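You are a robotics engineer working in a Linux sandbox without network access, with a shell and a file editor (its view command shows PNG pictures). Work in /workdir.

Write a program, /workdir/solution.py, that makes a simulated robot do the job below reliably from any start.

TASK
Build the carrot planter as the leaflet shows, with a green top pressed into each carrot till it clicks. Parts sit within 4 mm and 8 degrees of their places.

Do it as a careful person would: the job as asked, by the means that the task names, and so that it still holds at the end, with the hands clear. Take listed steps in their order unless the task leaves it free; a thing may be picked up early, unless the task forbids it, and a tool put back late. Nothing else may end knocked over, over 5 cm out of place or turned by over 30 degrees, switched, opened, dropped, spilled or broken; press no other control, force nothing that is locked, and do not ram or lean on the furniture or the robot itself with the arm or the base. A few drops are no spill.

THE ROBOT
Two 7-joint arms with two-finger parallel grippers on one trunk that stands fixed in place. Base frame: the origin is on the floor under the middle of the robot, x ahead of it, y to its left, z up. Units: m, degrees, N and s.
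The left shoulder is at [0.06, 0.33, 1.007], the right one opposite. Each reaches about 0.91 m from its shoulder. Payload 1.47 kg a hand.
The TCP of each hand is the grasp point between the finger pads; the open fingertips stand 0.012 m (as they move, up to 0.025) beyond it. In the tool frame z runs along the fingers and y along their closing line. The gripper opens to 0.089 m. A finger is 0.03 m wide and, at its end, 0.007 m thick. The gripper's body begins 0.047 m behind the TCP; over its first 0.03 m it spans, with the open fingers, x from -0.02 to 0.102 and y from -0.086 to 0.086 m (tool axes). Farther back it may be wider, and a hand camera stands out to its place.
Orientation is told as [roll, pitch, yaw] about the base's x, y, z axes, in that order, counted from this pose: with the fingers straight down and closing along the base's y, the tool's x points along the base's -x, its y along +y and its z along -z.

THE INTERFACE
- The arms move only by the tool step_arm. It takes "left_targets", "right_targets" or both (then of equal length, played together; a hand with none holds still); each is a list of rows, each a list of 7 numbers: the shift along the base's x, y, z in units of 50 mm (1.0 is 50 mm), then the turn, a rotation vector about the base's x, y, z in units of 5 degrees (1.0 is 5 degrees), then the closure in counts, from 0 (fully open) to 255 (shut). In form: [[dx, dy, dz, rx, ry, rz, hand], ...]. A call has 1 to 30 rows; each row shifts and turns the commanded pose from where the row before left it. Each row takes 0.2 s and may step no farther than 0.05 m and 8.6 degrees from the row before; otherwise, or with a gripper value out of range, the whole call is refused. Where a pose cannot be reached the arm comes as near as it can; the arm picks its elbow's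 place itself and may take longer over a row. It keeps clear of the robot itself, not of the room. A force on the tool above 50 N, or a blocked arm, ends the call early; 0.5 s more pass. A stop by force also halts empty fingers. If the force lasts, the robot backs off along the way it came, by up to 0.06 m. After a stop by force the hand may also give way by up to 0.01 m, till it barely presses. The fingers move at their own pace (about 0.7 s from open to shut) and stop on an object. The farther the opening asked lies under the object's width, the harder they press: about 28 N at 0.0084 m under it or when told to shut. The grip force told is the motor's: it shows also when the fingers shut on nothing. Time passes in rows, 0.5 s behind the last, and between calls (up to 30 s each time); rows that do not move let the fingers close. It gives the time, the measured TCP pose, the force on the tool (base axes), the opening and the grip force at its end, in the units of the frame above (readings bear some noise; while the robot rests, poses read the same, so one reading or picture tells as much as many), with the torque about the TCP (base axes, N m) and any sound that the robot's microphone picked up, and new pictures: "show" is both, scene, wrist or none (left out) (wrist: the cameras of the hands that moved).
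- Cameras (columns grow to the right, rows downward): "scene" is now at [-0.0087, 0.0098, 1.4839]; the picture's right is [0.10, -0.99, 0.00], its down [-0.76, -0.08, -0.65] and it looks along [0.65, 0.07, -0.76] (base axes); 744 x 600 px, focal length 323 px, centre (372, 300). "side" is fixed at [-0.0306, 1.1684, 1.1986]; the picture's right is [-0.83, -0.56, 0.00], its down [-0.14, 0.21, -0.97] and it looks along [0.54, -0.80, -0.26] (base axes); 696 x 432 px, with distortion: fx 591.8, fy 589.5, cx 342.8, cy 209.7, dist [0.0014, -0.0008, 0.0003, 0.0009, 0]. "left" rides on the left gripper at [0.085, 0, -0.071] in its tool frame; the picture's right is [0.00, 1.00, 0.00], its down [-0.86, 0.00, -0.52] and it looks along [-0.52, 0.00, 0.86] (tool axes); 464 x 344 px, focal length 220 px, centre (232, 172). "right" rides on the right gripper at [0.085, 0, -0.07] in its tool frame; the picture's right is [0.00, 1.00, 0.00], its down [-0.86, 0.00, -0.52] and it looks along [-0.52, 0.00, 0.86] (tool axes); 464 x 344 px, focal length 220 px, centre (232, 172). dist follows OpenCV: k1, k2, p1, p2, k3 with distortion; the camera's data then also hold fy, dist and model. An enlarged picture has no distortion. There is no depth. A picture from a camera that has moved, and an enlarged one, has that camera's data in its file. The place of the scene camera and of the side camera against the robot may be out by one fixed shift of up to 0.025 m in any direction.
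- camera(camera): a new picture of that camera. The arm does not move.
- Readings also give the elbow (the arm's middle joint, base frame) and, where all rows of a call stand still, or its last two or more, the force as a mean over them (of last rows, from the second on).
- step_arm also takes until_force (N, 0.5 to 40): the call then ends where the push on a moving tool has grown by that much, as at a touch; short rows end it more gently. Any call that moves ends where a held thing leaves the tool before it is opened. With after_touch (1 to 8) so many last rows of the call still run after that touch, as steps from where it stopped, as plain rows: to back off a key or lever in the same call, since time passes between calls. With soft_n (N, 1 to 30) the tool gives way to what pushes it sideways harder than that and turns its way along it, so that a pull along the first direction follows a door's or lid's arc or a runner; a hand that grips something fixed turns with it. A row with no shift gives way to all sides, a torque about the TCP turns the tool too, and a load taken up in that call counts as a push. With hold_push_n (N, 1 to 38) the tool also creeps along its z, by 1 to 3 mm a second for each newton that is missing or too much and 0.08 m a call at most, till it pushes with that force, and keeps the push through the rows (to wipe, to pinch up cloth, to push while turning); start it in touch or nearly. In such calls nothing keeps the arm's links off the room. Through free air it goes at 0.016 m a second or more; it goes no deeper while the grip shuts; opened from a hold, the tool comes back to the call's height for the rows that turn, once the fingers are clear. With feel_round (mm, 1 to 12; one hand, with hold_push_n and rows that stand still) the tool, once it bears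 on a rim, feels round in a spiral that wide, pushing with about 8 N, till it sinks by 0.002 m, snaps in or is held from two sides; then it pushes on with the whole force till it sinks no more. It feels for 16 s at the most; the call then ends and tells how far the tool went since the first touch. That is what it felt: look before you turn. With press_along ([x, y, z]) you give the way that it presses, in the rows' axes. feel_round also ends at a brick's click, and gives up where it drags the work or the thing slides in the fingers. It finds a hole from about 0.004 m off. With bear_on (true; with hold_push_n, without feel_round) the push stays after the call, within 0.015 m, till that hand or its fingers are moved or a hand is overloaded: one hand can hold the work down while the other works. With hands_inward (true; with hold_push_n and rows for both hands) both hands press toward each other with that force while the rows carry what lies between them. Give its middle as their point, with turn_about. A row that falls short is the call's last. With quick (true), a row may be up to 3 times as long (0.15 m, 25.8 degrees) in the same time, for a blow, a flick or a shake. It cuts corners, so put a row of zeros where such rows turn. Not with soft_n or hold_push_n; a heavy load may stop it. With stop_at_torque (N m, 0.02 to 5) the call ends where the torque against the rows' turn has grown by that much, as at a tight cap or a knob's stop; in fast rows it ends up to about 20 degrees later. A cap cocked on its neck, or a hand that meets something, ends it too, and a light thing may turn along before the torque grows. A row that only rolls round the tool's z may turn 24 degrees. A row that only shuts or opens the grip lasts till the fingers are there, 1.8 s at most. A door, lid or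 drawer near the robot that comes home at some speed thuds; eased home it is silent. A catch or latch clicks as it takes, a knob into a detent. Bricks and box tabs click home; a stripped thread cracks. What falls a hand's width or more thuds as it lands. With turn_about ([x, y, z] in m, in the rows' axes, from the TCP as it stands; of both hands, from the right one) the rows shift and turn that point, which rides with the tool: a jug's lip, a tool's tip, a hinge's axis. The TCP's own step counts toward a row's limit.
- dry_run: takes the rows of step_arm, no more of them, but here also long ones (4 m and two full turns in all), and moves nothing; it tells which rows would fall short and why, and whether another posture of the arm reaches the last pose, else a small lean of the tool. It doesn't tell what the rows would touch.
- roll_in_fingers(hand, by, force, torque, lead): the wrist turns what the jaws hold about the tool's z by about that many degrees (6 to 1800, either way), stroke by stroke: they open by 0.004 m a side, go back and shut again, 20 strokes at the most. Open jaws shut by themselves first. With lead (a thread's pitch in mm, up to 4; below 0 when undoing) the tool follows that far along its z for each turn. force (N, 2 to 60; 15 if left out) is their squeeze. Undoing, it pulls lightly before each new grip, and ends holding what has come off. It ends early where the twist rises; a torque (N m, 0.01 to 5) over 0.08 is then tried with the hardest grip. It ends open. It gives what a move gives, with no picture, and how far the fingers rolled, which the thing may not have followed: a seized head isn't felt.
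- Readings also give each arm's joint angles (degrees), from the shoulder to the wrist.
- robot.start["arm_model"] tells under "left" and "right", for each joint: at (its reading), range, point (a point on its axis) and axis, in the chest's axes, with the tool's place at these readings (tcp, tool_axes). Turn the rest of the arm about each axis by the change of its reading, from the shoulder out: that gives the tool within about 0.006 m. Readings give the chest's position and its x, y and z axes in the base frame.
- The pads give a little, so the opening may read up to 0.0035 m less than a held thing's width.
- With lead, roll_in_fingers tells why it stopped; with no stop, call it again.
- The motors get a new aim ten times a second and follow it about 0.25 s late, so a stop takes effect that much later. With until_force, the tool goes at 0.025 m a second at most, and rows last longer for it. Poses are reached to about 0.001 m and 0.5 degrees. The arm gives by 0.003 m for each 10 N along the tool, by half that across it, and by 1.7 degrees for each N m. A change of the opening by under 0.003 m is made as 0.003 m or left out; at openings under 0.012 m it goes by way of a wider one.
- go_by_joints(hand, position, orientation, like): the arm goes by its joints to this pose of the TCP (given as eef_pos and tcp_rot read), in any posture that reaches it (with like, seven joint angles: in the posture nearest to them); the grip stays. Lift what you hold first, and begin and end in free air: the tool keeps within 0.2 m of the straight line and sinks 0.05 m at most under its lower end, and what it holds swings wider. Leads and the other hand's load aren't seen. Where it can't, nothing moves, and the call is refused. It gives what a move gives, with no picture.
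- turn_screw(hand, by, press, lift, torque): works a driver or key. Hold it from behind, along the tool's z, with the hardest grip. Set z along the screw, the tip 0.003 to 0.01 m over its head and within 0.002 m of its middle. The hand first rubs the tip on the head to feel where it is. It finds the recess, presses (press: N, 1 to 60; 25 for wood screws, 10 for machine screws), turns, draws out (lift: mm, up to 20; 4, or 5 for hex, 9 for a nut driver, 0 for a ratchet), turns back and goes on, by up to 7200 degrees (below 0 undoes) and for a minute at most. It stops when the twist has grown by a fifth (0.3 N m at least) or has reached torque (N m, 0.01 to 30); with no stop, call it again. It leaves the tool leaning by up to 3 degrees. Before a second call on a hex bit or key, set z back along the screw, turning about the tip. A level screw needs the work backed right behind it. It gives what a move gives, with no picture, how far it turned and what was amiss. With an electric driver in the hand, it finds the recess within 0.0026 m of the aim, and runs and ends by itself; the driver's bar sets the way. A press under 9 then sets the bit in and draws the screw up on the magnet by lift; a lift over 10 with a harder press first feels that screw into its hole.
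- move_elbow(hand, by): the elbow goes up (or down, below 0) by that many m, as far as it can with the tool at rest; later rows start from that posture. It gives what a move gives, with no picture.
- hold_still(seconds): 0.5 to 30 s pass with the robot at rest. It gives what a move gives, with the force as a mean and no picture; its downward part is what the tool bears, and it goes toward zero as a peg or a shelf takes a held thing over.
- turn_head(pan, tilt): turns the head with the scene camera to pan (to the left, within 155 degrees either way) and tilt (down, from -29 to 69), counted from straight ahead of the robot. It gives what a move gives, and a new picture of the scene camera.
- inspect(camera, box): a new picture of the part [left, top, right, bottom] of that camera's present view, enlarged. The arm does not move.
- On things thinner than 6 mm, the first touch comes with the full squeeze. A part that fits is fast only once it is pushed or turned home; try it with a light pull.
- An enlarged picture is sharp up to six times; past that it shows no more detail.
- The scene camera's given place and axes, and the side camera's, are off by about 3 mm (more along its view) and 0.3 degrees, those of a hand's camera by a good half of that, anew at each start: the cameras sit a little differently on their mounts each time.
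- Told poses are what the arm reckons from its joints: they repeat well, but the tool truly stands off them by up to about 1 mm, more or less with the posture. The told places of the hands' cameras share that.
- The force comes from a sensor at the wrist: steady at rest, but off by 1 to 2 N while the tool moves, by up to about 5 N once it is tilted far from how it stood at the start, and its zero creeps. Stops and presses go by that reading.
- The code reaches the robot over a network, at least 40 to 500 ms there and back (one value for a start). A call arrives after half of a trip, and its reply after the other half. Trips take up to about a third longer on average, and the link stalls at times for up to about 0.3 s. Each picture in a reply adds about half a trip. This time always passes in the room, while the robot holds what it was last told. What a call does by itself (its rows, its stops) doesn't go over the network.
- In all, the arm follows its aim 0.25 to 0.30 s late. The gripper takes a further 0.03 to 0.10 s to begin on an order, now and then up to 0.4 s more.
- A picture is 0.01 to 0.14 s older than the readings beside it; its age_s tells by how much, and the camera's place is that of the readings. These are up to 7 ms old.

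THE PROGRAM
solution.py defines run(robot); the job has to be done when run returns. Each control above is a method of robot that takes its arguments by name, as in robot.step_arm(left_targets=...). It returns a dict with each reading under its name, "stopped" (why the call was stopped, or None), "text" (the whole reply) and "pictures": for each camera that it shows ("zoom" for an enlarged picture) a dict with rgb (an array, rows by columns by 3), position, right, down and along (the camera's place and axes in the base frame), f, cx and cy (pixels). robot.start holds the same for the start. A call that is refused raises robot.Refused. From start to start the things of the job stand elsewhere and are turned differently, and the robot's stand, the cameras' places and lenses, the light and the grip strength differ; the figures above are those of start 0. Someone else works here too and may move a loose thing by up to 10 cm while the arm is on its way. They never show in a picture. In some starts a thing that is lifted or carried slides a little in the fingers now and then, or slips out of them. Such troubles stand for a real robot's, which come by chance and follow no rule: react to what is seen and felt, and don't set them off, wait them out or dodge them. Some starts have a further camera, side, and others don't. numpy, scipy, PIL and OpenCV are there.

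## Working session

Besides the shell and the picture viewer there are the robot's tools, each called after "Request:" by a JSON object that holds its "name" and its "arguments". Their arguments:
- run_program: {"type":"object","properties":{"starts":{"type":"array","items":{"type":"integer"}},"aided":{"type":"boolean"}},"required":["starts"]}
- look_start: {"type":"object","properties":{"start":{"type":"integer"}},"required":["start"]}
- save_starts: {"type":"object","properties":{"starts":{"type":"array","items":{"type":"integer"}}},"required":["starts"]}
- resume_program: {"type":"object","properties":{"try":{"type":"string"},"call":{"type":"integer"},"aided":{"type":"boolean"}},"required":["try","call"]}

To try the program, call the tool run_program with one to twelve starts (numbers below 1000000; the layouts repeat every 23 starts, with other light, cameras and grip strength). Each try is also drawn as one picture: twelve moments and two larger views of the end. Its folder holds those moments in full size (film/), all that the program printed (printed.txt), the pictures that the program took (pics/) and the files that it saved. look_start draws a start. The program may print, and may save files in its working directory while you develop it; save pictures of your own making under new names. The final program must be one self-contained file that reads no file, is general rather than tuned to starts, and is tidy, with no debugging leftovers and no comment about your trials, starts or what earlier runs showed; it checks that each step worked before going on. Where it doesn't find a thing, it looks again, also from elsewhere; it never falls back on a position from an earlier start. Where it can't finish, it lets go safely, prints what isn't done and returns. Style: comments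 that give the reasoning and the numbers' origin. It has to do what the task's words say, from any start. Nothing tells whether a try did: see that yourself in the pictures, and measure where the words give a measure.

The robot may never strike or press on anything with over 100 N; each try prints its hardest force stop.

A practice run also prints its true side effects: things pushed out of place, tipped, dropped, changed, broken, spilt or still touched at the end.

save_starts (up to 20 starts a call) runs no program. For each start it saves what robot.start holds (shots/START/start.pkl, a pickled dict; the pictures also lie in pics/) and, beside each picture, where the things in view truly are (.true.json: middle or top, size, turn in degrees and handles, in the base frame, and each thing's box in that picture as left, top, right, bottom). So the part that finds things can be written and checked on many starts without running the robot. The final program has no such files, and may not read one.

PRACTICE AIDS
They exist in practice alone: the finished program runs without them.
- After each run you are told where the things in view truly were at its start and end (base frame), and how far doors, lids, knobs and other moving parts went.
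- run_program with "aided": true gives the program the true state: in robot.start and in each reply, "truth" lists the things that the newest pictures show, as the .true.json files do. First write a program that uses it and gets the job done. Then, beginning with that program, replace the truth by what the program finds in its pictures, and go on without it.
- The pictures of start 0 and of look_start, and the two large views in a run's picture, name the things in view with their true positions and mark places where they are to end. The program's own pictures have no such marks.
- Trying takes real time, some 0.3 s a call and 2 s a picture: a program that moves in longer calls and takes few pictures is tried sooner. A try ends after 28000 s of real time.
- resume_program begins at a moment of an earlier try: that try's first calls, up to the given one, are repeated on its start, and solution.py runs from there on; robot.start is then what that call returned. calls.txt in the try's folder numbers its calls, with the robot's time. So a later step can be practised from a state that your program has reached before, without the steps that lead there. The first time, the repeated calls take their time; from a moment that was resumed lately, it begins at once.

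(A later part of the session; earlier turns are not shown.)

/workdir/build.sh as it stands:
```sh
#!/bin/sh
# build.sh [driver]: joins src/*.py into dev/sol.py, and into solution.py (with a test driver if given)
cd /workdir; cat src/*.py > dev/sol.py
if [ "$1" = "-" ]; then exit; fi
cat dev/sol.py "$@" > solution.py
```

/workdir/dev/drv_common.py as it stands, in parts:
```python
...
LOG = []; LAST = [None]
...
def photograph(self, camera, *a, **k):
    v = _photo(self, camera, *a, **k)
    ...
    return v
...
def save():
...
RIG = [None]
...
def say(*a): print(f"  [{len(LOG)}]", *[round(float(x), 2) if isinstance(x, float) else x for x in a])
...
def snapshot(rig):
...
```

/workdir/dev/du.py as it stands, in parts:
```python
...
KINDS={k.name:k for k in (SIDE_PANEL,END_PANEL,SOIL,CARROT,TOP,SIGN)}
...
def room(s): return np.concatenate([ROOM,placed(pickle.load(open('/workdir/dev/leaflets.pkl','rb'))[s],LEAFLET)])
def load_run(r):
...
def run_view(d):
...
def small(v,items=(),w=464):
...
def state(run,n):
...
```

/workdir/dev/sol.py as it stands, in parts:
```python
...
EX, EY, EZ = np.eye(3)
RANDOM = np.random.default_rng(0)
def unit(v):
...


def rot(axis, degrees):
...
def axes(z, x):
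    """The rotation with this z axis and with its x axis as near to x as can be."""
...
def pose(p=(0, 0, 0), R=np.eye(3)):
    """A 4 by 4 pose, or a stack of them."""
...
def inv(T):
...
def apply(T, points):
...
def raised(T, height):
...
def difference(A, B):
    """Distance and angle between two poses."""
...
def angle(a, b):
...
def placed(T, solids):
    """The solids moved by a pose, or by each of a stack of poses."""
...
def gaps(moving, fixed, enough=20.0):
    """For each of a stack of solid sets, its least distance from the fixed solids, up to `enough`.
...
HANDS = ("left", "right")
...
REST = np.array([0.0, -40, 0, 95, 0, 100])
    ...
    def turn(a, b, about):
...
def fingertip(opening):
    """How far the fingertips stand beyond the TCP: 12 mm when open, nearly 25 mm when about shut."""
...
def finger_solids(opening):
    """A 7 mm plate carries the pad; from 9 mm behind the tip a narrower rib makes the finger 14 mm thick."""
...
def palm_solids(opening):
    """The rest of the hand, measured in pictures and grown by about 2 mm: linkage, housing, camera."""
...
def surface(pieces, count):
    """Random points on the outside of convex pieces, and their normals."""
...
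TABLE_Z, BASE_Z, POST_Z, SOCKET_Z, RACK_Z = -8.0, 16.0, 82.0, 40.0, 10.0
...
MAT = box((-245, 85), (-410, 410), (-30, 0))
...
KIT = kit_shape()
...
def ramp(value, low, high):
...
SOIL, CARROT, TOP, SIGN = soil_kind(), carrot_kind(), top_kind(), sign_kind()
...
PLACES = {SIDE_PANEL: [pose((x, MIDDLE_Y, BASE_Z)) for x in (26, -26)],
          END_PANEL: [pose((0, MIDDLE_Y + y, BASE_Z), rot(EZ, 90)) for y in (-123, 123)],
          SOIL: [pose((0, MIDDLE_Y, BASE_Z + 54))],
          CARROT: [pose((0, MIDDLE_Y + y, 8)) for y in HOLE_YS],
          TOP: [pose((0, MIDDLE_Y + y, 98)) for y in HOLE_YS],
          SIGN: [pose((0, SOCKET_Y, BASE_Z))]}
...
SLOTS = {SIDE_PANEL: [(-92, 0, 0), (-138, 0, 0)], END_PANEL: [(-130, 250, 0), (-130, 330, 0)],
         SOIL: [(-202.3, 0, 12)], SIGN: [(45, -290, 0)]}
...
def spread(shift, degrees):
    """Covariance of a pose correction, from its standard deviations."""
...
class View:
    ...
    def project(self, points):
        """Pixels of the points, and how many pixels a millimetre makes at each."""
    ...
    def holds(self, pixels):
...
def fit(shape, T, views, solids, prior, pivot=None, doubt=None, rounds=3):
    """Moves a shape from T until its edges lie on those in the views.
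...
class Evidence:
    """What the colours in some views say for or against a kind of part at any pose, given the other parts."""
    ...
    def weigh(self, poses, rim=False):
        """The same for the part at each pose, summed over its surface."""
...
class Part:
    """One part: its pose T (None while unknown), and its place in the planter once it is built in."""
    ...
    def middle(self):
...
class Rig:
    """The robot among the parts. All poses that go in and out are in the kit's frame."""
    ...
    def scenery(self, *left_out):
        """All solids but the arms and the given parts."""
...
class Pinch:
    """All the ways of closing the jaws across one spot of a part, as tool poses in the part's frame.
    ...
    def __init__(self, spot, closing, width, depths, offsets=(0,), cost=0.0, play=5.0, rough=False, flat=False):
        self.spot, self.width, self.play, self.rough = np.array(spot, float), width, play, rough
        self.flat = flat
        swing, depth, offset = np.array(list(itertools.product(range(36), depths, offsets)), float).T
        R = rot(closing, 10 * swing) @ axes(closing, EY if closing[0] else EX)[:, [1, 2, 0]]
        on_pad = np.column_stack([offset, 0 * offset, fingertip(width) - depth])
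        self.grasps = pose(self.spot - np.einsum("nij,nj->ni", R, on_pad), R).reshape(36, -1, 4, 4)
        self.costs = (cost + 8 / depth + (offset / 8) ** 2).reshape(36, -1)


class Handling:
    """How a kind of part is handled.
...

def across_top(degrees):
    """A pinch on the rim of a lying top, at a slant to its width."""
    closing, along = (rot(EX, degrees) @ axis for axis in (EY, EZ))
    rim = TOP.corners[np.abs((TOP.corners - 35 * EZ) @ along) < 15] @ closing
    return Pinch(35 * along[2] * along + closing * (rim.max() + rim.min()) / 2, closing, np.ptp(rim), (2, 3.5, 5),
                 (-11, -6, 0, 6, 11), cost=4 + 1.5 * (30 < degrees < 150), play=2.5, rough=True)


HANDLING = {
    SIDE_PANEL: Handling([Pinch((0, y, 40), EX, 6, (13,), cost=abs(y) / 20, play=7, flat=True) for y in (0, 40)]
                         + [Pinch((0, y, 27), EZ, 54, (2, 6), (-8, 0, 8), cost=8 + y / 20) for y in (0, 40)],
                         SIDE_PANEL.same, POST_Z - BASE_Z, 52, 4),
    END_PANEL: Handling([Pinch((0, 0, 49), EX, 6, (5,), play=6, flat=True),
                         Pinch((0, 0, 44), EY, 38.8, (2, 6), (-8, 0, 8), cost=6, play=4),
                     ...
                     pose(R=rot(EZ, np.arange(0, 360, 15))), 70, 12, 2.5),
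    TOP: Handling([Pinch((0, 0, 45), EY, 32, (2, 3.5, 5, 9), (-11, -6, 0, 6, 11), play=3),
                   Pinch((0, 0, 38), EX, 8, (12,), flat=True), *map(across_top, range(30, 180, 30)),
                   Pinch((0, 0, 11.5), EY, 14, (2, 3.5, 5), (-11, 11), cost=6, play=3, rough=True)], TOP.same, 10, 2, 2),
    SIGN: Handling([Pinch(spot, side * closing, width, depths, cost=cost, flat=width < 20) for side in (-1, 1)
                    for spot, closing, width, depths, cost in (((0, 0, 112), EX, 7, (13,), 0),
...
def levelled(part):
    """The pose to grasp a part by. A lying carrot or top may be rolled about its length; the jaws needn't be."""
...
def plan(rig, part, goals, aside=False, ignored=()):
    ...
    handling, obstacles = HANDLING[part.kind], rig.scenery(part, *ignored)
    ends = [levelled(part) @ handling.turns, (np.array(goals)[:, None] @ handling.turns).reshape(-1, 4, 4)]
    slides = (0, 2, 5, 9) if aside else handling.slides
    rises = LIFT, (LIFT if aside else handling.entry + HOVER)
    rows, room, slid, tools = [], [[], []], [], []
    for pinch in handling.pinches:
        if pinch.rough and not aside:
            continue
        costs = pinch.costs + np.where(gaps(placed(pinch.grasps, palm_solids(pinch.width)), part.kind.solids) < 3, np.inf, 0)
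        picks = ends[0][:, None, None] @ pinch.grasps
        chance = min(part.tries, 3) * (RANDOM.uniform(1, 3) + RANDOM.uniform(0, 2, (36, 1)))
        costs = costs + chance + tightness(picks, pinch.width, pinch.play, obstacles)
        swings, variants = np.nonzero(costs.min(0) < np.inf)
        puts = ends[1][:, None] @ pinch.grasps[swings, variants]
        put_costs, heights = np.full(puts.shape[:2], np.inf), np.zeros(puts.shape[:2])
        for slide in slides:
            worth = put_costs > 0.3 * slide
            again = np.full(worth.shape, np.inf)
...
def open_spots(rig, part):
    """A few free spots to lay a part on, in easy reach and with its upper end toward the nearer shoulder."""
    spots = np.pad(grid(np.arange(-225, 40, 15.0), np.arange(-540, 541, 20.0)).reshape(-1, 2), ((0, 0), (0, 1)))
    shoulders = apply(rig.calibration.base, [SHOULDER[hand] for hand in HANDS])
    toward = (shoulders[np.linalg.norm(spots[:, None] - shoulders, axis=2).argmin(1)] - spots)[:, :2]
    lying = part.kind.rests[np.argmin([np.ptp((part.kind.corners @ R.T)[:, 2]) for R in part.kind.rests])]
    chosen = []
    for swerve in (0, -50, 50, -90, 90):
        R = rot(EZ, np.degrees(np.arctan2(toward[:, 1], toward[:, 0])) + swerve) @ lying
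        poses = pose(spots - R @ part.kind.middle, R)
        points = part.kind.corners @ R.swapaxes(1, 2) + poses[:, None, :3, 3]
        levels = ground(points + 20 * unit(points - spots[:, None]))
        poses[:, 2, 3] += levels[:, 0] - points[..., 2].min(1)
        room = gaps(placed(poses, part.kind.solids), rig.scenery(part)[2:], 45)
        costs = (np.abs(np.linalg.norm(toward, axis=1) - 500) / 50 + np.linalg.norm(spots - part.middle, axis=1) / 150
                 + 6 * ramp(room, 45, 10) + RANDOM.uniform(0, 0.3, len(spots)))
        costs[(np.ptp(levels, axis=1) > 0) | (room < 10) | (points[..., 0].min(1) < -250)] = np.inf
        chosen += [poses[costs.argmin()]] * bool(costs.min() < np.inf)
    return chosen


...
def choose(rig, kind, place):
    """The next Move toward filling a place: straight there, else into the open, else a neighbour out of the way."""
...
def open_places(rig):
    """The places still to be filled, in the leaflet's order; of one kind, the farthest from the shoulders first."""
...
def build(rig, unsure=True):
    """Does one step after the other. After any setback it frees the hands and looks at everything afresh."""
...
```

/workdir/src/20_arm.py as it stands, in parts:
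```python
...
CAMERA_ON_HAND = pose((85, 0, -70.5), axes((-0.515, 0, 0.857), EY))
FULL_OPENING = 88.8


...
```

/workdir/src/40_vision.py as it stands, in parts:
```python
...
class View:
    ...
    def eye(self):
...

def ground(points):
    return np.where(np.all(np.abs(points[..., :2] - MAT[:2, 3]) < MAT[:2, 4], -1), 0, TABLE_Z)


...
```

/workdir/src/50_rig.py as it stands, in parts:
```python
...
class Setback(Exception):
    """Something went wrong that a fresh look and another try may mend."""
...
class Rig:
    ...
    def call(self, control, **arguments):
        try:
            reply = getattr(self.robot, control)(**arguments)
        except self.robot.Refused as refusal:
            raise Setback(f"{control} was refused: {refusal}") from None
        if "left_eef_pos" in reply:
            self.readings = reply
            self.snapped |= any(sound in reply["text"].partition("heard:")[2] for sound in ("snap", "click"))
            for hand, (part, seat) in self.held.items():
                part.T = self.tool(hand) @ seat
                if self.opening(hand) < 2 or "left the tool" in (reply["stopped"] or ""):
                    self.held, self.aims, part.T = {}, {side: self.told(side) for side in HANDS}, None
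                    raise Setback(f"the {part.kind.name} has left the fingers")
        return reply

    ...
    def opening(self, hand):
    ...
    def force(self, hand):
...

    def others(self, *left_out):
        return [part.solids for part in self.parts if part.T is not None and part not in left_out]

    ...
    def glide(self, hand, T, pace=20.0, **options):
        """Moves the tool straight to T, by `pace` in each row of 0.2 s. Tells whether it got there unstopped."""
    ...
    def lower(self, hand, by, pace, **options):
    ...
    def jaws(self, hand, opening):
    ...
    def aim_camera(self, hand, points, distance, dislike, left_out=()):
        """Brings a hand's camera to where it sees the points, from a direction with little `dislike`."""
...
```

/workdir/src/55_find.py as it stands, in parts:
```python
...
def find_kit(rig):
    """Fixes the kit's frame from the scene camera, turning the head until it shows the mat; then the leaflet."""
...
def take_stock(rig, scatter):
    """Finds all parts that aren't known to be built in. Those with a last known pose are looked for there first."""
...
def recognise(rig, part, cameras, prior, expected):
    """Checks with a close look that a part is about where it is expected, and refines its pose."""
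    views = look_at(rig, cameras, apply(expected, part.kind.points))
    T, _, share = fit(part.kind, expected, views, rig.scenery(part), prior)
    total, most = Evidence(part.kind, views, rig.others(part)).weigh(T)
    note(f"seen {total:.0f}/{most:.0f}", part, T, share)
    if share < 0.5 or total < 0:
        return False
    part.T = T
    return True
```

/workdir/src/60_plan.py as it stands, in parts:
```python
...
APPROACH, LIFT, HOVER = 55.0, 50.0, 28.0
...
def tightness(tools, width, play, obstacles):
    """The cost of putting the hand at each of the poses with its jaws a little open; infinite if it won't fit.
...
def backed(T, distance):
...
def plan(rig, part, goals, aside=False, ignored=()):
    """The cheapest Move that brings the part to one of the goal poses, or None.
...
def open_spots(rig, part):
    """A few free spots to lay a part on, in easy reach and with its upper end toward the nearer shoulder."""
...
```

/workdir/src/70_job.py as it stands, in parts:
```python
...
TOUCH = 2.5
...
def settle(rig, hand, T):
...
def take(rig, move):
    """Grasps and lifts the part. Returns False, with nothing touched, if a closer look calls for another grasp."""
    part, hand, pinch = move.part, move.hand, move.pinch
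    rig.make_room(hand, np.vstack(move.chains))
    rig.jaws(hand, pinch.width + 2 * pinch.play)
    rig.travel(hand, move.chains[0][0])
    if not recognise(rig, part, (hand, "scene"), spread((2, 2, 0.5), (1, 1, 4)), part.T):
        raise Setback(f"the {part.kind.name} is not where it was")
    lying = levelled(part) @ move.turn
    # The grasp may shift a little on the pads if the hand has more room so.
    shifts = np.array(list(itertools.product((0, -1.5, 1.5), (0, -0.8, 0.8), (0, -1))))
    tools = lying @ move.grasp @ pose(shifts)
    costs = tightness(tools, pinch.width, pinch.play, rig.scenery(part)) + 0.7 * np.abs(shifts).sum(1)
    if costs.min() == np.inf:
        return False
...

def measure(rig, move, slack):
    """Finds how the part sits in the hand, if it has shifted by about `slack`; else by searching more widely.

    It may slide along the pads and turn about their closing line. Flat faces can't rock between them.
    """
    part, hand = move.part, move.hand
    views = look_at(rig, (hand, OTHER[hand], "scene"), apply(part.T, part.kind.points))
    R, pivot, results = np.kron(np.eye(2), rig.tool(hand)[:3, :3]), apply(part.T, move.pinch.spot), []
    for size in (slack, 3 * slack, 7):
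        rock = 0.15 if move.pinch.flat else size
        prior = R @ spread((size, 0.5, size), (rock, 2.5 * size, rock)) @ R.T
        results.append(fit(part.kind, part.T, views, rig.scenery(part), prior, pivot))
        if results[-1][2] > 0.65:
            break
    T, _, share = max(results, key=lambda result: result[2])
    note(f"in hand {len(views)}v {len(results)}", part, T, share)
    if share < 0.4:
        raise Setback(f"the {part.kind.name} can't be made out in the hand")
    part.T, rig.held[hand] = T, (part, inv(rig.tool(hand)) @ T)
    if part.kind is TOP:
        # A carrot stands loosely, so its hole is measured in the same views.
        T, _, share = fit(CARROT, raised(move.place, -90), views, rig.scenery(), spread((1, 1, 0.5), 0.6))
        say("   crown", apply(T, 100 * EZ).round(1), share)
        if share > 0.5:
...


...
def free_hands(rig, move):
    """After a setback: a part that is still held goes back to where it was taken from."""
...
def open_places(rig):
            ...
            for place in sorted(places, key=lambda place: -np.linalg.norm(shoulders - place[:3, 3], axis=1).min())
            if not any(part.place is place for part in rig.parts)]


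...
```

View /tmp/m.png

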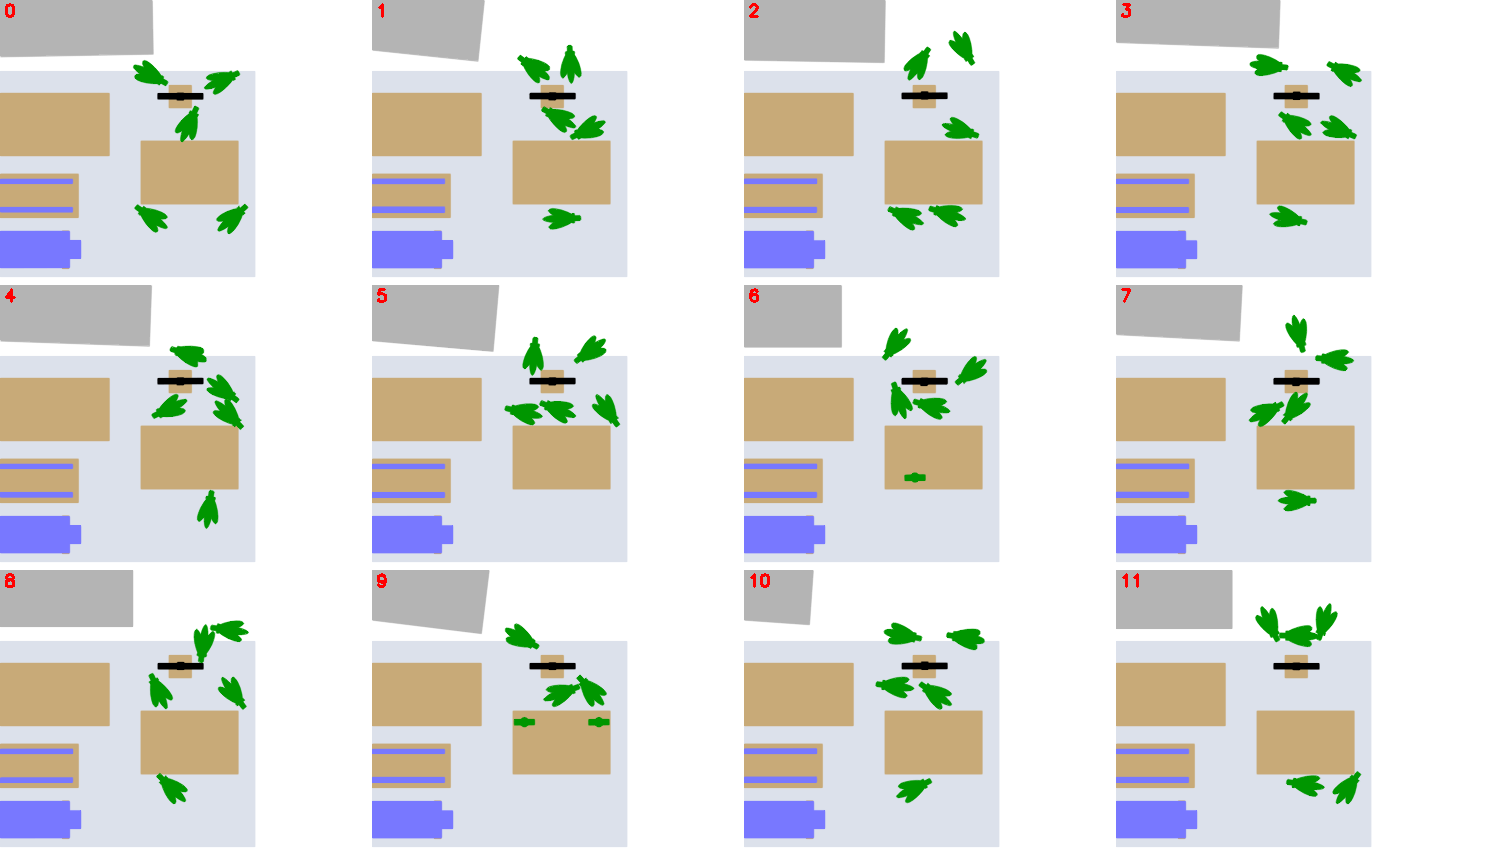

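```bash
cd /workdir/dev; python - <<'E'
from du import *
L,D=load_run('020')
rig=state('020',733)
for p in rig.parts:
    if p.kind is SIGN: print(p.T)
ims=[small(run_view(d),w=400) for d in D if d['n'] in (719,720,732,733)]
cv2.imwrite('/tmp/m.png',np.hstack(ims)[...,::-1])
E
```

```text
[[  -0.01    0.87   -0.49 -147.26]
 [  -0.      0.49    0.87 -577.11]
 [   1.      0.01   -0.     -3.72]
 [   0.      0.      0.      1.  ]]
```

View /tmp/m.png

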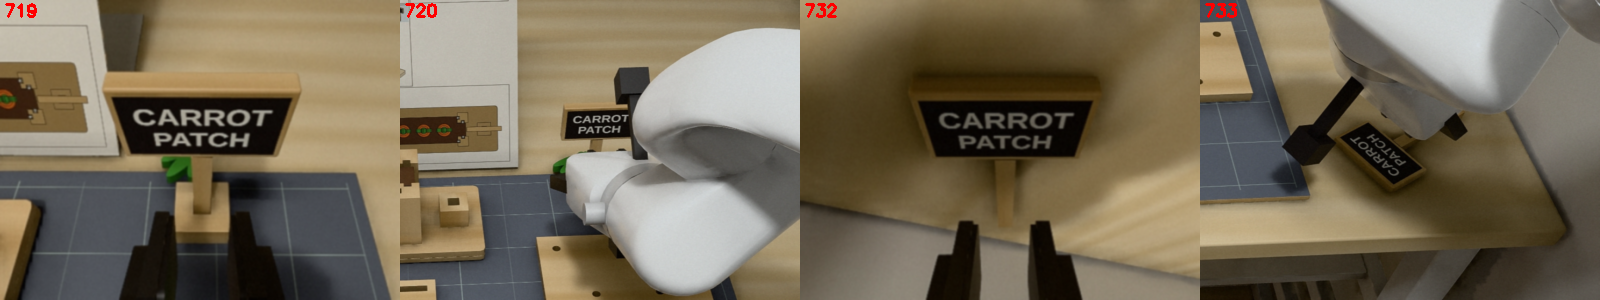

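```bash
cd /workdir/dev; python - <<'E'
from du import *
for n in (404,444,714):
    rig=state('020',n)
    for p in rig.parts:
        if p.kind is SIGN: print(n,p.T[:3].round(2).tolist())
LAY=pickle.load(open('layouts.pkl','rb'))
print([[T[0,0].round(1) for n,T in LAY[s][1] if n=='sign'] for s in LAY])
L,D=load_run('020')
for d in D:
    for n,T in d['parts']:
        if n=='sign' and T is not None and d['n']<714:
            e=d['T'][:3,3]-apply(T,106*EZ)
            if unit(e)[0]>0.1: print(d['n'],d['camera'],e.round(),run_view(d).holds(run_view(d).project(apply(T,106*EZ))[0]))
E
```

```text
404 [[1.0, -0.01, -0.01, 47.12], [0.01, 1.0, -0.0, -290.45], [0.01, 0.0, 1.0, -1.04]]
444 [[1.0, -0.02, 0.05, 45.17], [0.02, 1.0, -0.0, -289.85], [-0.05, 0.01, 1.0, -0.75]]
714 [[1.0, -0.01, -0.01, 45.4], [0.01, 1.0, -0.0, -290.0], [0.01, 0.0, 1.0, 0.29]]
[[np.float64(1.0)], [np.float64(1.0)], [np.float64(1.0)], [np.float64(1.0)], [np.float64(1.0)], [np.float64(1.0)], [np.float64(1.0)], [np.float64(1.0)], [np.float64(1.0)], [np.float64(1.0)], [np.float64(1.0)], [np.float64(1.0)], [np.float64(1.0)]]
581 right [ 47. -82.  57.] False
```

```bash
cd /workdir/dev; python - <<'E'
from du import *
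L,D=load_run('020')
rig=state('020',733)
part=[p for p in rig.parts if p.kind is SIGN][0]
views=[run_view(d) for d in D if d['n'] in (732,733)]
hint=[T for n,T in views[0].d['parts'] if n=='sign'][0]
print(hint.round(2))
others=rig.others(part);solids=np.concatenate([KIT.solids,*others]);ev=Evidence(SIGN,views,others)
for guess in (hint,raised(hint,-5),part.T@pose(R=rot(EZ,180)),part.T):
    T,_,share=fit(SIGN,guess,views,solids,spread((6,6,3),10),doubt=spread(2,120/SIGN.radius));print(T[:3,3],share)
    T,_,share=fit(SIGN,T,views,solids,spread((6,6,3),10),doubt=spread(SIGN.radius/30,1));print(T[:3,3],share,ev.weigh(T))
E
python calls.py 020 724 732
```

```text
[[  -0.     -0.87   -0.48 -148.83]
 [   0.     -0.48    0.87 -575.4 ]
 [  -1.      0.      0.      3.09]
 [   0.      0.      0.      1.  ]]
[-147.49 -576.18    0.34] 0.5674740484429066
[-147.29 -576.98   -3.49] 0.5862068965517241 [101.97 111.19]
[-147.11 -577.44   -5.39] 0.48128342245989303
[-147.11 -577.42   -5.51] 0.4854111405835544 [106.88 108.92]
[-147.48 -576.4    -0.28] 0.5210526315789473
[-147.36 -576.75   -2.34] 0.570446735395189 [ 98.17 112.48]
[-147.48 -576.4    -0.28] 0.5210526315789473
[-147.36 -576.75   -2.34] 0.570446735395189 [102.92 114.29]
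724 step r t1218.2 at [ 27.3 -290.6 72.7] n1 ask [0. 0. 0.] [0. 0. 0.] got [-0.1 0.1 0.1] [0. 0. 0.] F[-0.5 0.9 0.5] o9.9
725 step r t1221.0 at [ 27.3 -290.4 123.2] n10 ask [-0. 0. 50.] [0. 0. 0.] got [ 0. 0.2 50.5] [-0. 0. 0.] until=20 F[-0.7 0.8 -0.2] o9.9
726 go_b r t1224.3 at [ -66.8 -392.9 115.9] q [ -1. 22. 10. 116. -85. 23. 21.] dq 0.5 F[-0.6 1. 0.2] o9.9
727 go_b r t1227.2 at [-184.2 -511.9 65.9] q [ 12. 15. -14. 131. -52. 27. -77.] dq 1.1 F[-0.8 0.8 -0. ] o9.9
728 step r t1229.4 at [-184. -511.9 32.7] n7 ask [ 0. -0. -33.] [ 0. 0. -0.] got [ 0.2 -0. -33.2] [ 0.1 -0.2 0.1] until=4 F[-0.6 0.9 0.6] o9.9
729 step r t1232.1 at [-184.1 -511.6 22.2] n8 ask [ 0. -0. -12.] [0. 0. 0.] got [ -0.1 0.3 -10.5] [0. 0. 0.] until=2.5 F[-0.8 0.6 0.8] o9.9 STOP
730 step r t1233.3 at [-184.2 -511.6 22.2] n1 ask [0. 0. 0.] [0. 0. 0.] got [-0.1 0. -0. ] [0. 0. 0.] F[-0.8 0.7 0.4] o19.4
731 step r t1236.3 at [-197.5 -487.9 69.5] n11 ask [-13.4 24. 47.6] [-0. -0. -0.] got [-13.3 23.7 47.3] [0. 0. 0.] until=8 F[-0.9 0.5 0.6] o19.4
```

```bash
cd /workdir && python - <<'E'
import re
p='src/60_plan.py';s=open(p).read()
a=s.index('def across_top(degrees):');b=s.index('HANDLING = {')
s=s[:a]+'''def top_pinches():
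    """A lying top is taken across its leaves, or roughly so, or by its length or its collar where it is hemmed in.

    The pads' friction holds up to 26 degrees off the line between their touching points; the slants stay well
    within that, or the top would be squeezed out like a pip.
    """
    depths, offsets = (2, 3.5, 5), (-11, -6, 0, 6, 11)
    return ([Pinch((0, 0, 45), EY, 32, depths + (9,), offsets, play=3), Pinch((0, 0, 38), EX, 8, (12,), flat=True)]
            + [Pinch((0, -slant / 18, 40), rot(EX, slant) @ EY, 33, depths, (-4, 0, 4), 2, 3, True) for slant in (-18, 18)]
            + [Pinch((0, 0, 30), rot(EX, slant) @ EZ, 60, depths, (-8, 0, 8), 4, 3, True) for slant in (-10, 0, 10)]
            + [Pinch((0, 0, 11.5), EY, 14, depths, (-11, 11), 4, 3, True)])


'''+s[b:]
a=s.index('    TOP: Handling(');b=s.index('    SIGN: Handling(')
s=s[:a]+'    TOP: Handling(top_pinches(), TOP.same, 10, 2, 2),\n'+s[b:]
s=s.replace('''        R = rot(closing, 10 * swing) @ axes(closing, EY if closing[0] else EX)[:, [1, 2, 0]]''','''        R = rot(closing, 10 * swing) @ axes(closing, EY if abs(closing[0]) > 0.5 else EX)[:, [1, 2, 0]]''')
s=s.replace('''                 + 6 * ramp(room, 45, 10) + RANDOM.uniform(0, 0.3, len(spots)))''','''                 + 6 * ramp(room, 45, 10) - levels[:, 0] / 2 + RANDOM.uniform(0, 0.3, len(spots)))''')
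s=s.replace('''    """A few free spots to lay a part on, in easy reach and with its upper end toward the nearer shoulder."""''','''    """A few free spots to lay a part on, in easy reach and with its upper end toward the nearer shoulder.

    The mat is preferred, for parts stand out better there than on the table's wood.
    """''')
open(p,'w').write(s)
E
python - <<'E'
import sys;sys.path.insert(0,'/workdir/dev')
import os;os.chdir('/workdir');os.system('./build.sh -')
from sol import *
for pin in HANDLING[TOP].pinches:
    for j in range(pin.grasps.shape[1]):
        G=pin.grasps[:,j]; G=G[np.argmin(G[:,0,2])]
        P=apply(inv(G),np.vstack([surface(TOP.pieces,20000)[0],TOP.corners]));m=(abs(P[:,0])<15)&(P[:,2]<fingertip(pin.width))
        P=P[m];a,b=P[P[:,1].argmax()],P[P[:,1].argmin()]
        pad=apply(inv(G),pin.spot)
        if abs(fingertip(pin.width)-pad[2]-3.5)<.1: print(pin.width,pad[0].round(),a.round(1),b.round(1),round(angle((a-b)*(1,1,0),EY)))
E
```

```text
32 -11.0 [-11.  16.  17.] [-11. -16.  17.] 0
32 -6.0 [-6. 16. 17.] [ -6. -16.  17.] 0
32 0.0 [ 0. 16. 17.] [  0. -16.  17.] 0
32 6.0 [ 6. 16. 17.] [  6. -16.  17.] 0
32 11.0 [11. 16. 17.] [ 11. -16.  17.] 0
33 -4.0 [-9.7 14.7 17. ] [ -0.5 -18.3  17. ] 16
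33 0.0 [-5.7 14.7 17. ] [  3.5 -18.3  17. ] 16
33 4.0 [-1.7 14.7 17. ] [  7.5 -18.3  17. ] 16
33 -4.0 [-0.5 18.3 17. ] [ -9.7 -14.7  17. ] 16
33 0.0 [ 3.5 18.3 17. ] [ -5.7 -14.7  17. ] 16
33 4.0 [ 7.5 18.3 17. ] [ -1.7 -14.7  17. ] 16
60 -8.0 [-2.8 29.5 13.3] [-10.6 -30.   17.3] 8
60 -0.0 [ 5.2 29.5 13.3] [ -2.6 -30.   17.3] 8
60 8.0 [13.2 29.5 13.3] [  5.4 -30.   17.3] 8
60 -8.0 [-8.  30.  13.3] [ -9.6 -30.   19.2] 1
60 -0.0 [-0.  30.  13.3] [ -0.  -30.   19.4] 0
60 8.0 [ 8.  30.  13.3] [  9.1 -30.   17.6] 1
60 -8.0 [-13.2  29.5  13.3] [ -5.4 -30.   17.3] 8
60 0.0 [-5.2 29.5 13.3] [  2.6 -30.   17.3] 8
60 8.0 [ 2.8 29.5 13.3] [ 10.6 -30.   17.3] 8
14 -11.0 [14.9 15.  22.1] [ 15.  -15.   18.6] 0
14 11.0 [ 9.5  7.  21.5] [ 9.5 -7.  21.5] 0
```

```bash
cd /workdir && python - <<'E'
p='src/60_plan.py';s=open(p).read()
s=s.replace("(0, -slant / 18, 40)","(0, slant / 20, 40)").replace("60, depths, (-8, 0, 8), 4, 3, True)","60, depths, (-6, 0, 6), 4, 3, True)")
s=s.replace('''        costs = pinch.costs + np.where(gaps(placed(pinch.grasps, palm_solids(pinch.width)), part.kind.solids) < 3, np.inf, 0)
''','''        palm, fingers = (gaps(placed(pinch.grasps, solids(pinch.width)), part.kind.solids)
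                         for solids in (palm_solids, finger_solids))
        costs = np.where((palm > 3) & (fingers > -1.5), pinch.costs, np.inf)
''')
open(p,'w').write(s)
E
./build.sh -; cd dev; python - <<'E'
from sol import *
for k,h in HANDLING.items():
    print(k.name,[ (pin.width, round(float(np.mean(gaps(placed(pin.grasps, finger_solids(pin.width)), k.solids)>-1.5)),2)) for pin in h.pinches])
E
cat > c9.py <<'E'
from du import *
import types
LAY=pickle.load(open('layouts.pkl','rb'))
def fake(B,parts,rm):
    st={'pictures':{}}
    for h in HANDS: st[h+'_joint angles']=np.append(REST,0);st[h+'_opening']=.088;st[h+'_tcp_rot']=[0,0,0];st[h+'_eef_pos']=[0,0,0]
    P=[]
    for n,T in parts: P.append(Part(KINDS[n],None));P[-1].T=T.copy()
    rig=Rig(types.SimpleNamespace(start=st),P);rig.calibration.base=B;rig.room=rm;return rig
def desc(m):
    pk=m.part.T@m.turn@m.grasp; pt=m.goal@m.grasp; pad=apply(inv(m.grasp),m.pinch.spot)
    return f"{m.hand[0]} w{m.pinch.width:.0f} d{fingertip(m.pinch.width)-pad[2]:.1f} o{pad[0]:.0f} t{angle(pk[:3,2],-EZ):.0f}>{angle(pt[:3,2],-EZ):.0f} az{np.degrees(np.arctan2(pt[1,2],pt[0,2])):.0f} sl{m.slide:.0f} c{m.cost:.1f}"
def fgap(rig,m):
    return float(gaps(placed(levelled(m.part)@m.turn@m.grasp,finger_solids(m.pinch.width+2*m.pinch.play)),rig.scenery(m.part)[2:],9))
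def go(rig,verbose=True):
    out=[]
    while open_places(rig):
        kind,place=open_places(rig)[0]
        if SKIP and kind not in (TOP,SIGN):
            p=[p for p in rig.parts if p.kind is kind and p.place is None][0];p.T=p.place=place;continue
        for tries in range(5):
            t0=time.time()
            m=choose(rig,kind,place)
            if not m: print(' '.join(out),'FAIL',kind.name,[p.middle.round() for p in rig.parts if p.kind is kind and p.place is None]); return False
            if verbose: print('  ','ASIDE'*m.aside,m.part.kind.name,m.part.middle.round(),m.goal[:2,3].round() if m.aside else '',desc(m),f'g{fgap(rig,m):.1f} {time.time()-t0:.1f}s',flush=True)
            out.append(f"{'*'*m.aside}{m.part.kind.name[0] if m.part.kind is not SIGN else 'SIGN'}{m.pinch.width:.0f}:{m.cost:.0f}"+(f"(g{fgap(rig,m):.1f})" if fgap(rig,m)<2 else ''))
            m.part.T=m.goal; rig.readings[m.hand+'_joint angles']=m.chains[1][0]
            if not m.aside: m.part.T=m.part.place=place; break
        else: print(' '.join(out),'LOOP'); return False
    print(' '.join(out),flush=True);return True
SKIP='s' in sys.argv[1]
if __name__=='__main__':
    for s in map(int,sys.argv[2:]):
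        t=time.time();print('L',s,inv(LAY[s][0])[:2,3].round(),end=' '); go(fake(*LAY[s],room(s)),'v' in sys.argv[1])
E
(time python c9.py s 0 1 2 3 4 5 6 > /tmp/a.txt 2>&1) 2>&1 | grep real & python c9.py s 7 8 9 10 11 12 > /tmp/b.txt 2>&1; wait; cat /tmp/a.txt /tmp/b.txt
```

```text
side panel [(6, 1.0), (6, 1.0), (54, 1.0), (54, 1.0)]
end panel [(6, 1.0), (38.8, 1.0), (54, 1.0), (6, 1.0)]
soil board [(58, 1.0), (58, 1.0)]
carrot [(29, 1.0), (27.5, 1.0)]
top [(32, 1.0), (8, 0.75), (33, 1.0), (33, 1.0), (60, 1.0), (60, 1.0), (60, 1.0), (14, 0.53)]
sign [(7, 0.78), (10, 0.75), (10, 1.0), (72, 1.0), (7, 0.78), (10, 0.75), (10, 1.0), (72, 1.0)]
real	1m6.407s
L 0 [687. 116.] t32:10 t32:13 *t33:11 t32:10 *t14:15 t32:11 *SIGN10:15 *t33:15 t32:10 SIGN72:16
L 1 [685.  -2.] *t60:11 t32:9 *SIGN10:14 t32:14(g1.9) t32:15 *t33:7 t32:9 FAIL top [array([  -9., -347.,    8.])]
L 2 [715. 131.] *t60:10 t32:10 *t60:10(g1.9) t32:12 *t60:16 t32:11 *t14:19 t32:14 *SIGN10:14 *t14:20 t32:12 SIGN10:16
L 3 [605.  28.] t32:12 *t60:11 t32:11 *t60:15 t32:10 *t60:15 t32:10 *SIGN10:15 *t60:11(g1.9) t32:11 SIGN72:15
L 4 [695.  57.] t32:10 *t32:12 t32:11 *t32:9 t32:11 *t14:16 t32:10 *SIGN10:14 *t60:17 t32:11 SIGN72:16
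L 5 [655.  62.] t32:12 *t33:10 t32:10 *t14:13 t32:11 *t14:14 t32:10 *SIGN10:15 *t60:10 t32:11 SIGN72:16
L 6 [601.  11.] t8:4 t32:13 t32:12 *SIGN72:15 *t14:10 t32:10 *t60:10 t32:11 SIGN72:15
L 7 [628.  27.] t32:10 t32:13 *t60:12 t32:12 *SIGN10:14 FAIL top [array([   2., -288.,    6.]), array([  -5., -242.,    8.])]
L 8 [585. -89.] t32:11 t32:16 t32:18(g1.2) *t33:10 t32:10 *t60:10 t32:9 SIGN7:3
L 9 [ 700. -102.] t32:6 t8:6 *t33:12(g1.5) t32:10 *SIGN10:15 *t60:10 t32:10 *t33:13 t32:9 SIGN72:16
L 10 [597.  76.] t32:15(g1.5) *t14:12 t32:11 *t60:14 t32:12 *t60:13 t32:11 *SIGN10:14 FAIL top [array([   0., -308.,    6.])]
L 11 [601.  59.] t32:10 t32:15(g1.9) *t60:11 t32:10 *t33:11 t32:11 *t60:13 t32:10 SIGN7:2
L 12 [ 593. -104.] t8:4 t32:13 t32:16 *t14:11 t32:11 *t14:16 t32:10 SIGN7:3
```

```bash
cd /workdir && python - <<'E'
p='src/60_plan.py';s=open(p).read()
s=s.replace('''            + [Pinch((0, 0, 11.5), EY, 14, depths, (-11, 11), 4, 3, True)])''','''            + [Pinch((0, 0, 11.5), EY, 14, depths, (-11, 11), 4, 3, True)]
            + [Pinch((x, 0, 11.5), EZ, 3, (3,), (-6, 0, 6), 6, 4.5, True) for x in (-5.7, 5.7)])''')
s=s.replace("(fingers > -1.5)","(fingers > -1.6)")
open(p,'w').write(s)
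E
./build.sh -; cd dev; python - <<'E'
from sol import *
for pin in HANDLING[TOP].pinches[-2:]:
    g=gaps(placed(pin.grasps, finger_solids(pin.width)), TOP.solids)[:,1]; i=g.argmax(); print(i,g[np.arange(i-3,i+4)%36], pin.grasps[i,1,:3,2])
E
(time python c9.py s 0 1 2 3 4 5 6 > /tmp/a.txt 2>&1) 2>&1 | grep real & python c9.py s 7 8 9 10 11 12 > /tmp/b.txt 2>&1; wait; cat /tmp/a.txt /tmp/b.txt
```

```text
0 [-5.00933085 -3.73583458 -2.48375095 -1.30000002 -2.48375095 -3.73583458
 -5.00933084] [1. 0. 0.]
18 [-5.00933086 -3.73583459 -2.48375096 -1.30000002 -2.48375095 -3.73583458
 -5.00933084] [-1.0000000e+00  1.2246468e-16  0.0000000e+00]
real	1m9.646s
L 0 [687. 116.] t32:10 t32:13 *t33:11 t32:10 *t14:15 t32:11 *SIGN10:15 *t33:15 t32:10 SIGN72:16
L 1 [685.  -2.] *t60:11 t32:9 *t3:17(g1.3) t32:9 *SIGN10:15 t32:14 t32:12 *t33:7 t32:11 SIGN72:15
L 2 [715. 131.] *t60:10 t32:10 *t60:10(g1.9) t32:12 *t60:16 t32:11 *t14:19 t32:17 *SIGN10:14 *t14:20 t32:12 SIGN10:16
L 3 [605.  28.] t32:12 *t60:11 t32:11 *t60:15 t32:10 *t60:15 t32:11 *SIGN10:14 *t60:11(g1.9) t32:11 SIGN72:15
L 4 [695.  57.] t32:10 *t32:12 t32:11 *t32:9 t32:11 *t14:16 t32:10 *SIGN10:14 *t60:17 t32:11 SIGN72:16
L 5 [655.  62.] t32:12 *t33:10 t32:10 *t3:13 t32:11 *t14:12 t32:11 *SIGN10:14 *t60:8 t32:11 SIGN72:15
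L 6 [601.  11.] t8:4 t32:13 t32:12 *SIGN72:15 *t14:10 t32:10 *t60:10 t32:11 SIGN72:15
L 7 [628.  27.] t32:10 t32:13 *t60:12 t32:12 *SIGN10:14 *t3:14 t32:11 FAIL top [array([   2., -288.,    6.])]
L 8 [585. -89.] t32:11 t32:16 t32:18(g1.2) *t33:10 t32:10 *t60:10 t32:9 SIGN7:3
L 9 [ 700. -102.] t32:6 t8:6 *t33:12(g1.5) t32:10 *SIGN10:15 *t60:10 t32:10 *t33:13 t32:9 SIGN72:16
L 10 [597.  76.] t32:15(g1.5) *t14:12 t32:11 *t60:14 t32:12 *t60:14 t32:11 *SIGN10:14 *t3:14(g1.5) t32:11 SIGN72:15
L 11 [601.  59.] t32:10 t32:15(g1.9) *t60:10 t32:11 *t33:11 t32:11 *t60:13 t32:10 SIGN7:2
L 12 [ 593. -104.] t8:4 t32:13 t32:16 *t14:11 t32:10 *t14:16 t32:12 SIGN7:3
```

```bash
cd /workdir && python - <<'E'
p='src/60_plan.py';s=open(p).read()
s=s.replace("EZ, 3, (3,), (-6, 0, 6), 6, 4.5, True)","EZ, 3, (3,), offsets, 6, 4.5, True)")
open(p,'w').write(s)

p='src/70_job.py';s=open(p).read()
a=s.index('    if not recognise(rig, part, (hand, "scene"), spread((2, 2, 0.5)');b=s.index('def measure(')
s=s[:a]+'''    points = apply(part.T, part.kind.points)
    sunk = max(0, np.max(ground(points, -3) - points[:, 2]))
    if not recognise(rig, part, (hand, "scene"), spread((2, 2, 0.5), (1, 1, 4)), raised(part.T, sunk)):
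        raise Setback(f"the {part.kind.name} is not where it was")
    lying = levelled(part) @ move.turn
    # The grasp may shift a little on the pads if the hand has more room so, or has met something.
    shifts = np.array(list(itertools.product((0, -1.5, 1.5), (0, -0.7, 0.7, -1.4, 1.4), (0, -1))))
    tools = lying @ move.grasp @ pose(shifts)
    costs = tightness(tools, pinch.width, pinch.play, rig.scenery(part)) + np.abs(shifts) @ (0.6, 0.9, 1.2)
    if costs.min() == np.inf:
        return False
    settle(rig, hand, backed(tools[costs.argmin()], 30))
    for _ in range(3):
        tool = tools[costs.argmin()]
        settle(rig, hand, backed(tool, 22))
        unloaded = rig.force(hand)
        rig.glide(hand, tool, 1.6, until_force=TOUCH)
        say("short by", (inv(tool) @ rig.tool(hand))[:3, 3].round(1), rig.force(hand).round(1), shifts[costs.argmin()])
        if difference(rig.tool(hand), tool)[0] < 3:
            break
        away = (tools - tool)[:, :2, 3]
        costs += 4 * ramp(np.linalg.norm(away, axis=1), 2, 0.5) - away @ (rig.force(hand) - unloaded)[:2]
    else:
        raise Setback(f"the fingers met something on their way to the {part.kind.name}")
    rig.jaws(hand, 0)
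    say("gripped", rig.opening(hand), pinch.width, rig.force(hand).round(1))
    # The pads give by up to 3.5 mm.
    if not max(EMPTY, pinch.width - 4.5) < rig.opening(hand) < pinch.width + 3:
        rig.jaws(hand, pinch.width + 2 * pinch.play)
        raise Setback(f"the jaws haven't closed well on the {part.kind.name}")
    rig.held[hand], rig.snapped = (part, inv(rig.tool(hand)) @ lying), False
    if not rig.glide(hand, raised(tool, LIFT), 5, until_force=20):
        raise Setback(f"the {part.kind.name} is stuck")
    say("lifted", rig.opening(hand))
    if gaps(part.solids, KIT.solids) < 3:
        rig.lower(hand, -30, 5, until_force=20)
    return True


'''+s[b:]
s=s.replace('''        T, _, share = fit(CARROT, raised(move.place, -90), views, rig.scenery(), spread((1, 1, 0.5), 0.6))''','''        carrot = rig.occupant(PLACES[CARROT][[place is move.place for place in PLACES[TOP]].index(True)])
        T, _, share = fit(CARROT, carrot.place, views, rig.scenery(carrot), spread((1, 1, 0.5), 0.6))''')
s=s.replace('''            if not any(part.place is place for part in rig.parts)]''','''            if not rig.occupant(place)]''')
open(p,'w').write(s)

p='src/50_rig.py';s=open(p).read()
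s=s.replace('''    def others(self, *left_out):''','''    def occupant(self, place):
        return next((part for part in self.parts if part.place is place), None)

    def others(self, *left_out):''')
s=s.replace("self.opening(hand) < 2 or","self.opening(hand) < EMPTY or")
open(p,'w').write(s)
p='src/20_arm.py';s=open(p).read()
s=s.replace("FULL_OPENING = 88.8\n","FULL_OPENING, EMPTY = 88.8, 1.0\n")
open(p,'w').write(s)
p='src/40_vision.py';s=open(p).read()
s=s.replace('''def ground(points):
    return np.where(np.all(np.abs(points[..., :2] - MAT[:2, 3]) < MAT[:2, 4], -1), 0, TABLE_Z)''','''def ground(points, margin=0):
    """The height of mat or table under the points, with the mat taken to be wider by a margin."""
    return np.where(np.all(np.abs(points[..., :2] - MAT[:2, 3]) < MAT[:2, 4] + margin, -1), 0, TABLE_Z)''')
open(p,'w').write(s)
p='src/55_find.py';s=open(p).read()
s=s.replace("if share < 0.5 or total < 0:","if share < 0.5 or total < -0.3 * most:")
open(p,'w').write(s)
E
cat > dev/d3.py <<'E'
# tops-only test: ridge / long / collar pinches and the lying sign
_init = Rig.__init__
def init(self, *a): _init(self, *a); RIG[0] = self
Rig.__init__ = init
LIMIT = 9000
def attempt(rig, move):
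    snapshot(rig)
    print(len(LOG), "ASIDE" * move.aside, desc(move), rig.readings["t"])
    try:
        if take(rig, move): (lay if move.aside else put)(rig, move)
        else: print("no room")
    except Setback as e:
        print("Setback", e); free_hands(rig, move); take_stock(rig, 0.3)
def test(robot):
    rig = Rig(robot, [Part(kind, pose(SLOTS[kind][i]) if kind in SLOTS else None) for kind, places in PLACES.items() for i in range(len(places))])
    find_kit(rig); take_stock(rig, 0)
    sign = rig.parts[-1]
    if rig.aim_camera("right", apply(sign.T, [(0, 0, 106)]), 230, lambda o: angle(o, (0.6, -0.4, 0.7)) / 2, (sign,)):
        v = rig.photograph("right", apply(sign.T, SIGN.points)); say("sign back", v.eye.round())
    attempt(rig, plan(rig, sign, open_spots(rig, sign), True))
    allp = HANDLING[TOP].pinches
    tops = [p for p in rig.parts if p.kind is TOP]
    for widths, which in (((3,), tops), ((14,), tops[:2]), ((60,), tops[2:4]), ((33,), tops[4:])):
        HANDLING[TOP].pinches = [p for p in allp if p.width in widths]
        for p in which:
            m = plan(rig, p, open_spots(rig, p), True)
            if m: attempt(rig, m)
            else: print("no plan", widths, p.middle.round())
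    m = plan(rig, sign, [PLACES[SIGN][0]]); m.place = PLACES[SIGN][0]
    attempt(rig, m)
def run(robot):
    try: test(robot)
    except Exception: print(traceback.format_exc()[-900:])
    finally:
        save()
        print(" " * 1990)
E
./build.sh dev/drv_common.py dev/d3.py; cd dev; python c9.py s 7
```

```text
L 7 [628.  27.] t32:10 t32:13 *t60:12 t32:12 *SIGN10:14 *t3:14 t32:11 *t3:14 t32:12 SIGN72:15
```

Request:
{"name": "run_program", "arguments": {"starts": [7], "aided": true}}

```text
start 7: the program ran to its end; ended at 461 s after 244 calls; force stops 0; side effects: none; picture: runs/021_start7/film.png
truly, at the start (base frame, m): long side panel middle [0.536, 0.027, 0.775], turned -90.0 degrees; short end panel middle [0.497, 0.277, 0.775], turned -90.0 degrees; long side panel middle [0.49, 0.027, 0.775], turned -90.0 degrees; short end panel middle [0.497, 0.357, 0.775], turned -90.0 degrees; soil board middle [0.426, 0.027, 0.764], turned -90.0 degrees; wooden carrot middle [0.691, 0.461, 0.752], turned 67.0 degrees; wooden carrot middle [0.541, 0.331, 0.76], turned 18.0 degrees; wooden carrot middle [0.801, 0.311, 0.752], turned -51.0 degrees; wooden carrot middle [0.408, 0.26, 0.76], turned -12.0 degrees; wooden carrot middle [0.529, 0.452, 0.757], turned -10.0 degrees; garden sign middle [0.673, -0.263, 0.811], turned -90.0 degrees; carrot top middle [0.624, -0.215, 0.754], turned -154.0 degrees; carrot top middle [0.63, -0.261, 0.754], turned 51.0 degrees; carrot top middle [0.75, -0.266, 0.746], turned 105.0 degrees; carrot top middle [0.709, -0.324, 0.754], turned -4.0 degrees; carrot top middle [0.481, -0.265, 0.754], turned 180.0 degrees
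truly, at the end (base frame, m): long side panel middle [0.536, 0.027, 0.775], turned -90.0 degrees; short end panel middle [0.497, 0.277, 0.775], turned -90.0 degrees; long side panel middle [0.49, 0.027, 0.775], turned -90.0 degrees; short end panel middle [0.497, 0.357, 0.775], turned -90.0 degrees; soil board middle [0.426, 0.027, 0.764], turned -90.0 degrees; wooden carrot middle [0.691, 0.461, 0.752], turned 67.0 degrees; wooden carrot middle [0.541, 0.331, 0.76], turned 18.0 degrees; wooden carrot middle [0.801, 0.311, 0.752], turned -51.0 degrees; wooden carrot middle [0.408, 0.26, 0.76], turned -12.0 degrees; wooden carrot middle [0.529, 0.452, 0.757], turned -10.0 degrees; garden sign middle [0.628, -0.12, 0.827], turned -90.0 degrees; carrot top middle [0.433, -0.154, 0.754], turned -65.0 degrees; carrot top middle [0.658, -0.193, 0.754], turned -77.0 degrees; carrot top middle [0.523, -0.153, 0.754], turned -70.0 degrees; carrot top middle [0.658, -0.332, 0.754], turned -82.0 degrees; carrot top middle [0.433, -0.253, 0.754], turned -78.0 degrees
 True
  [231] in hand 2v 1 sign [   0.6 -147.2   67.3] tilt 0.5 share 0.83 moved [ 0.2 -0.3 -0.2] [-0.4 -0.3 -0.2] err [0.5  0.52 0.53] 0
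  [235] in hand 3v 1 sign [   0.8 -146.6   42.5] tilt 0.5 share 0.79 moved [-0.2  0.5  0.3] [0.4 0.  1.2] err [-0.25  0.14  0.69] 0
  [237] ENTER True [0. 0.] -4.02 0.2
  [239] down 0.81 0.0 [-0.7  0.8 -0.6]
  [244] seen 11/100 sign [   0.2 -147.    16.4] tilt 0.3 share 0.90 moved [0.2 0.  0.4] [ 0.2 -0.2  0.5] err [0.15 0.   0.63] 0
calls 244 real in calls 328 cpu 50
```

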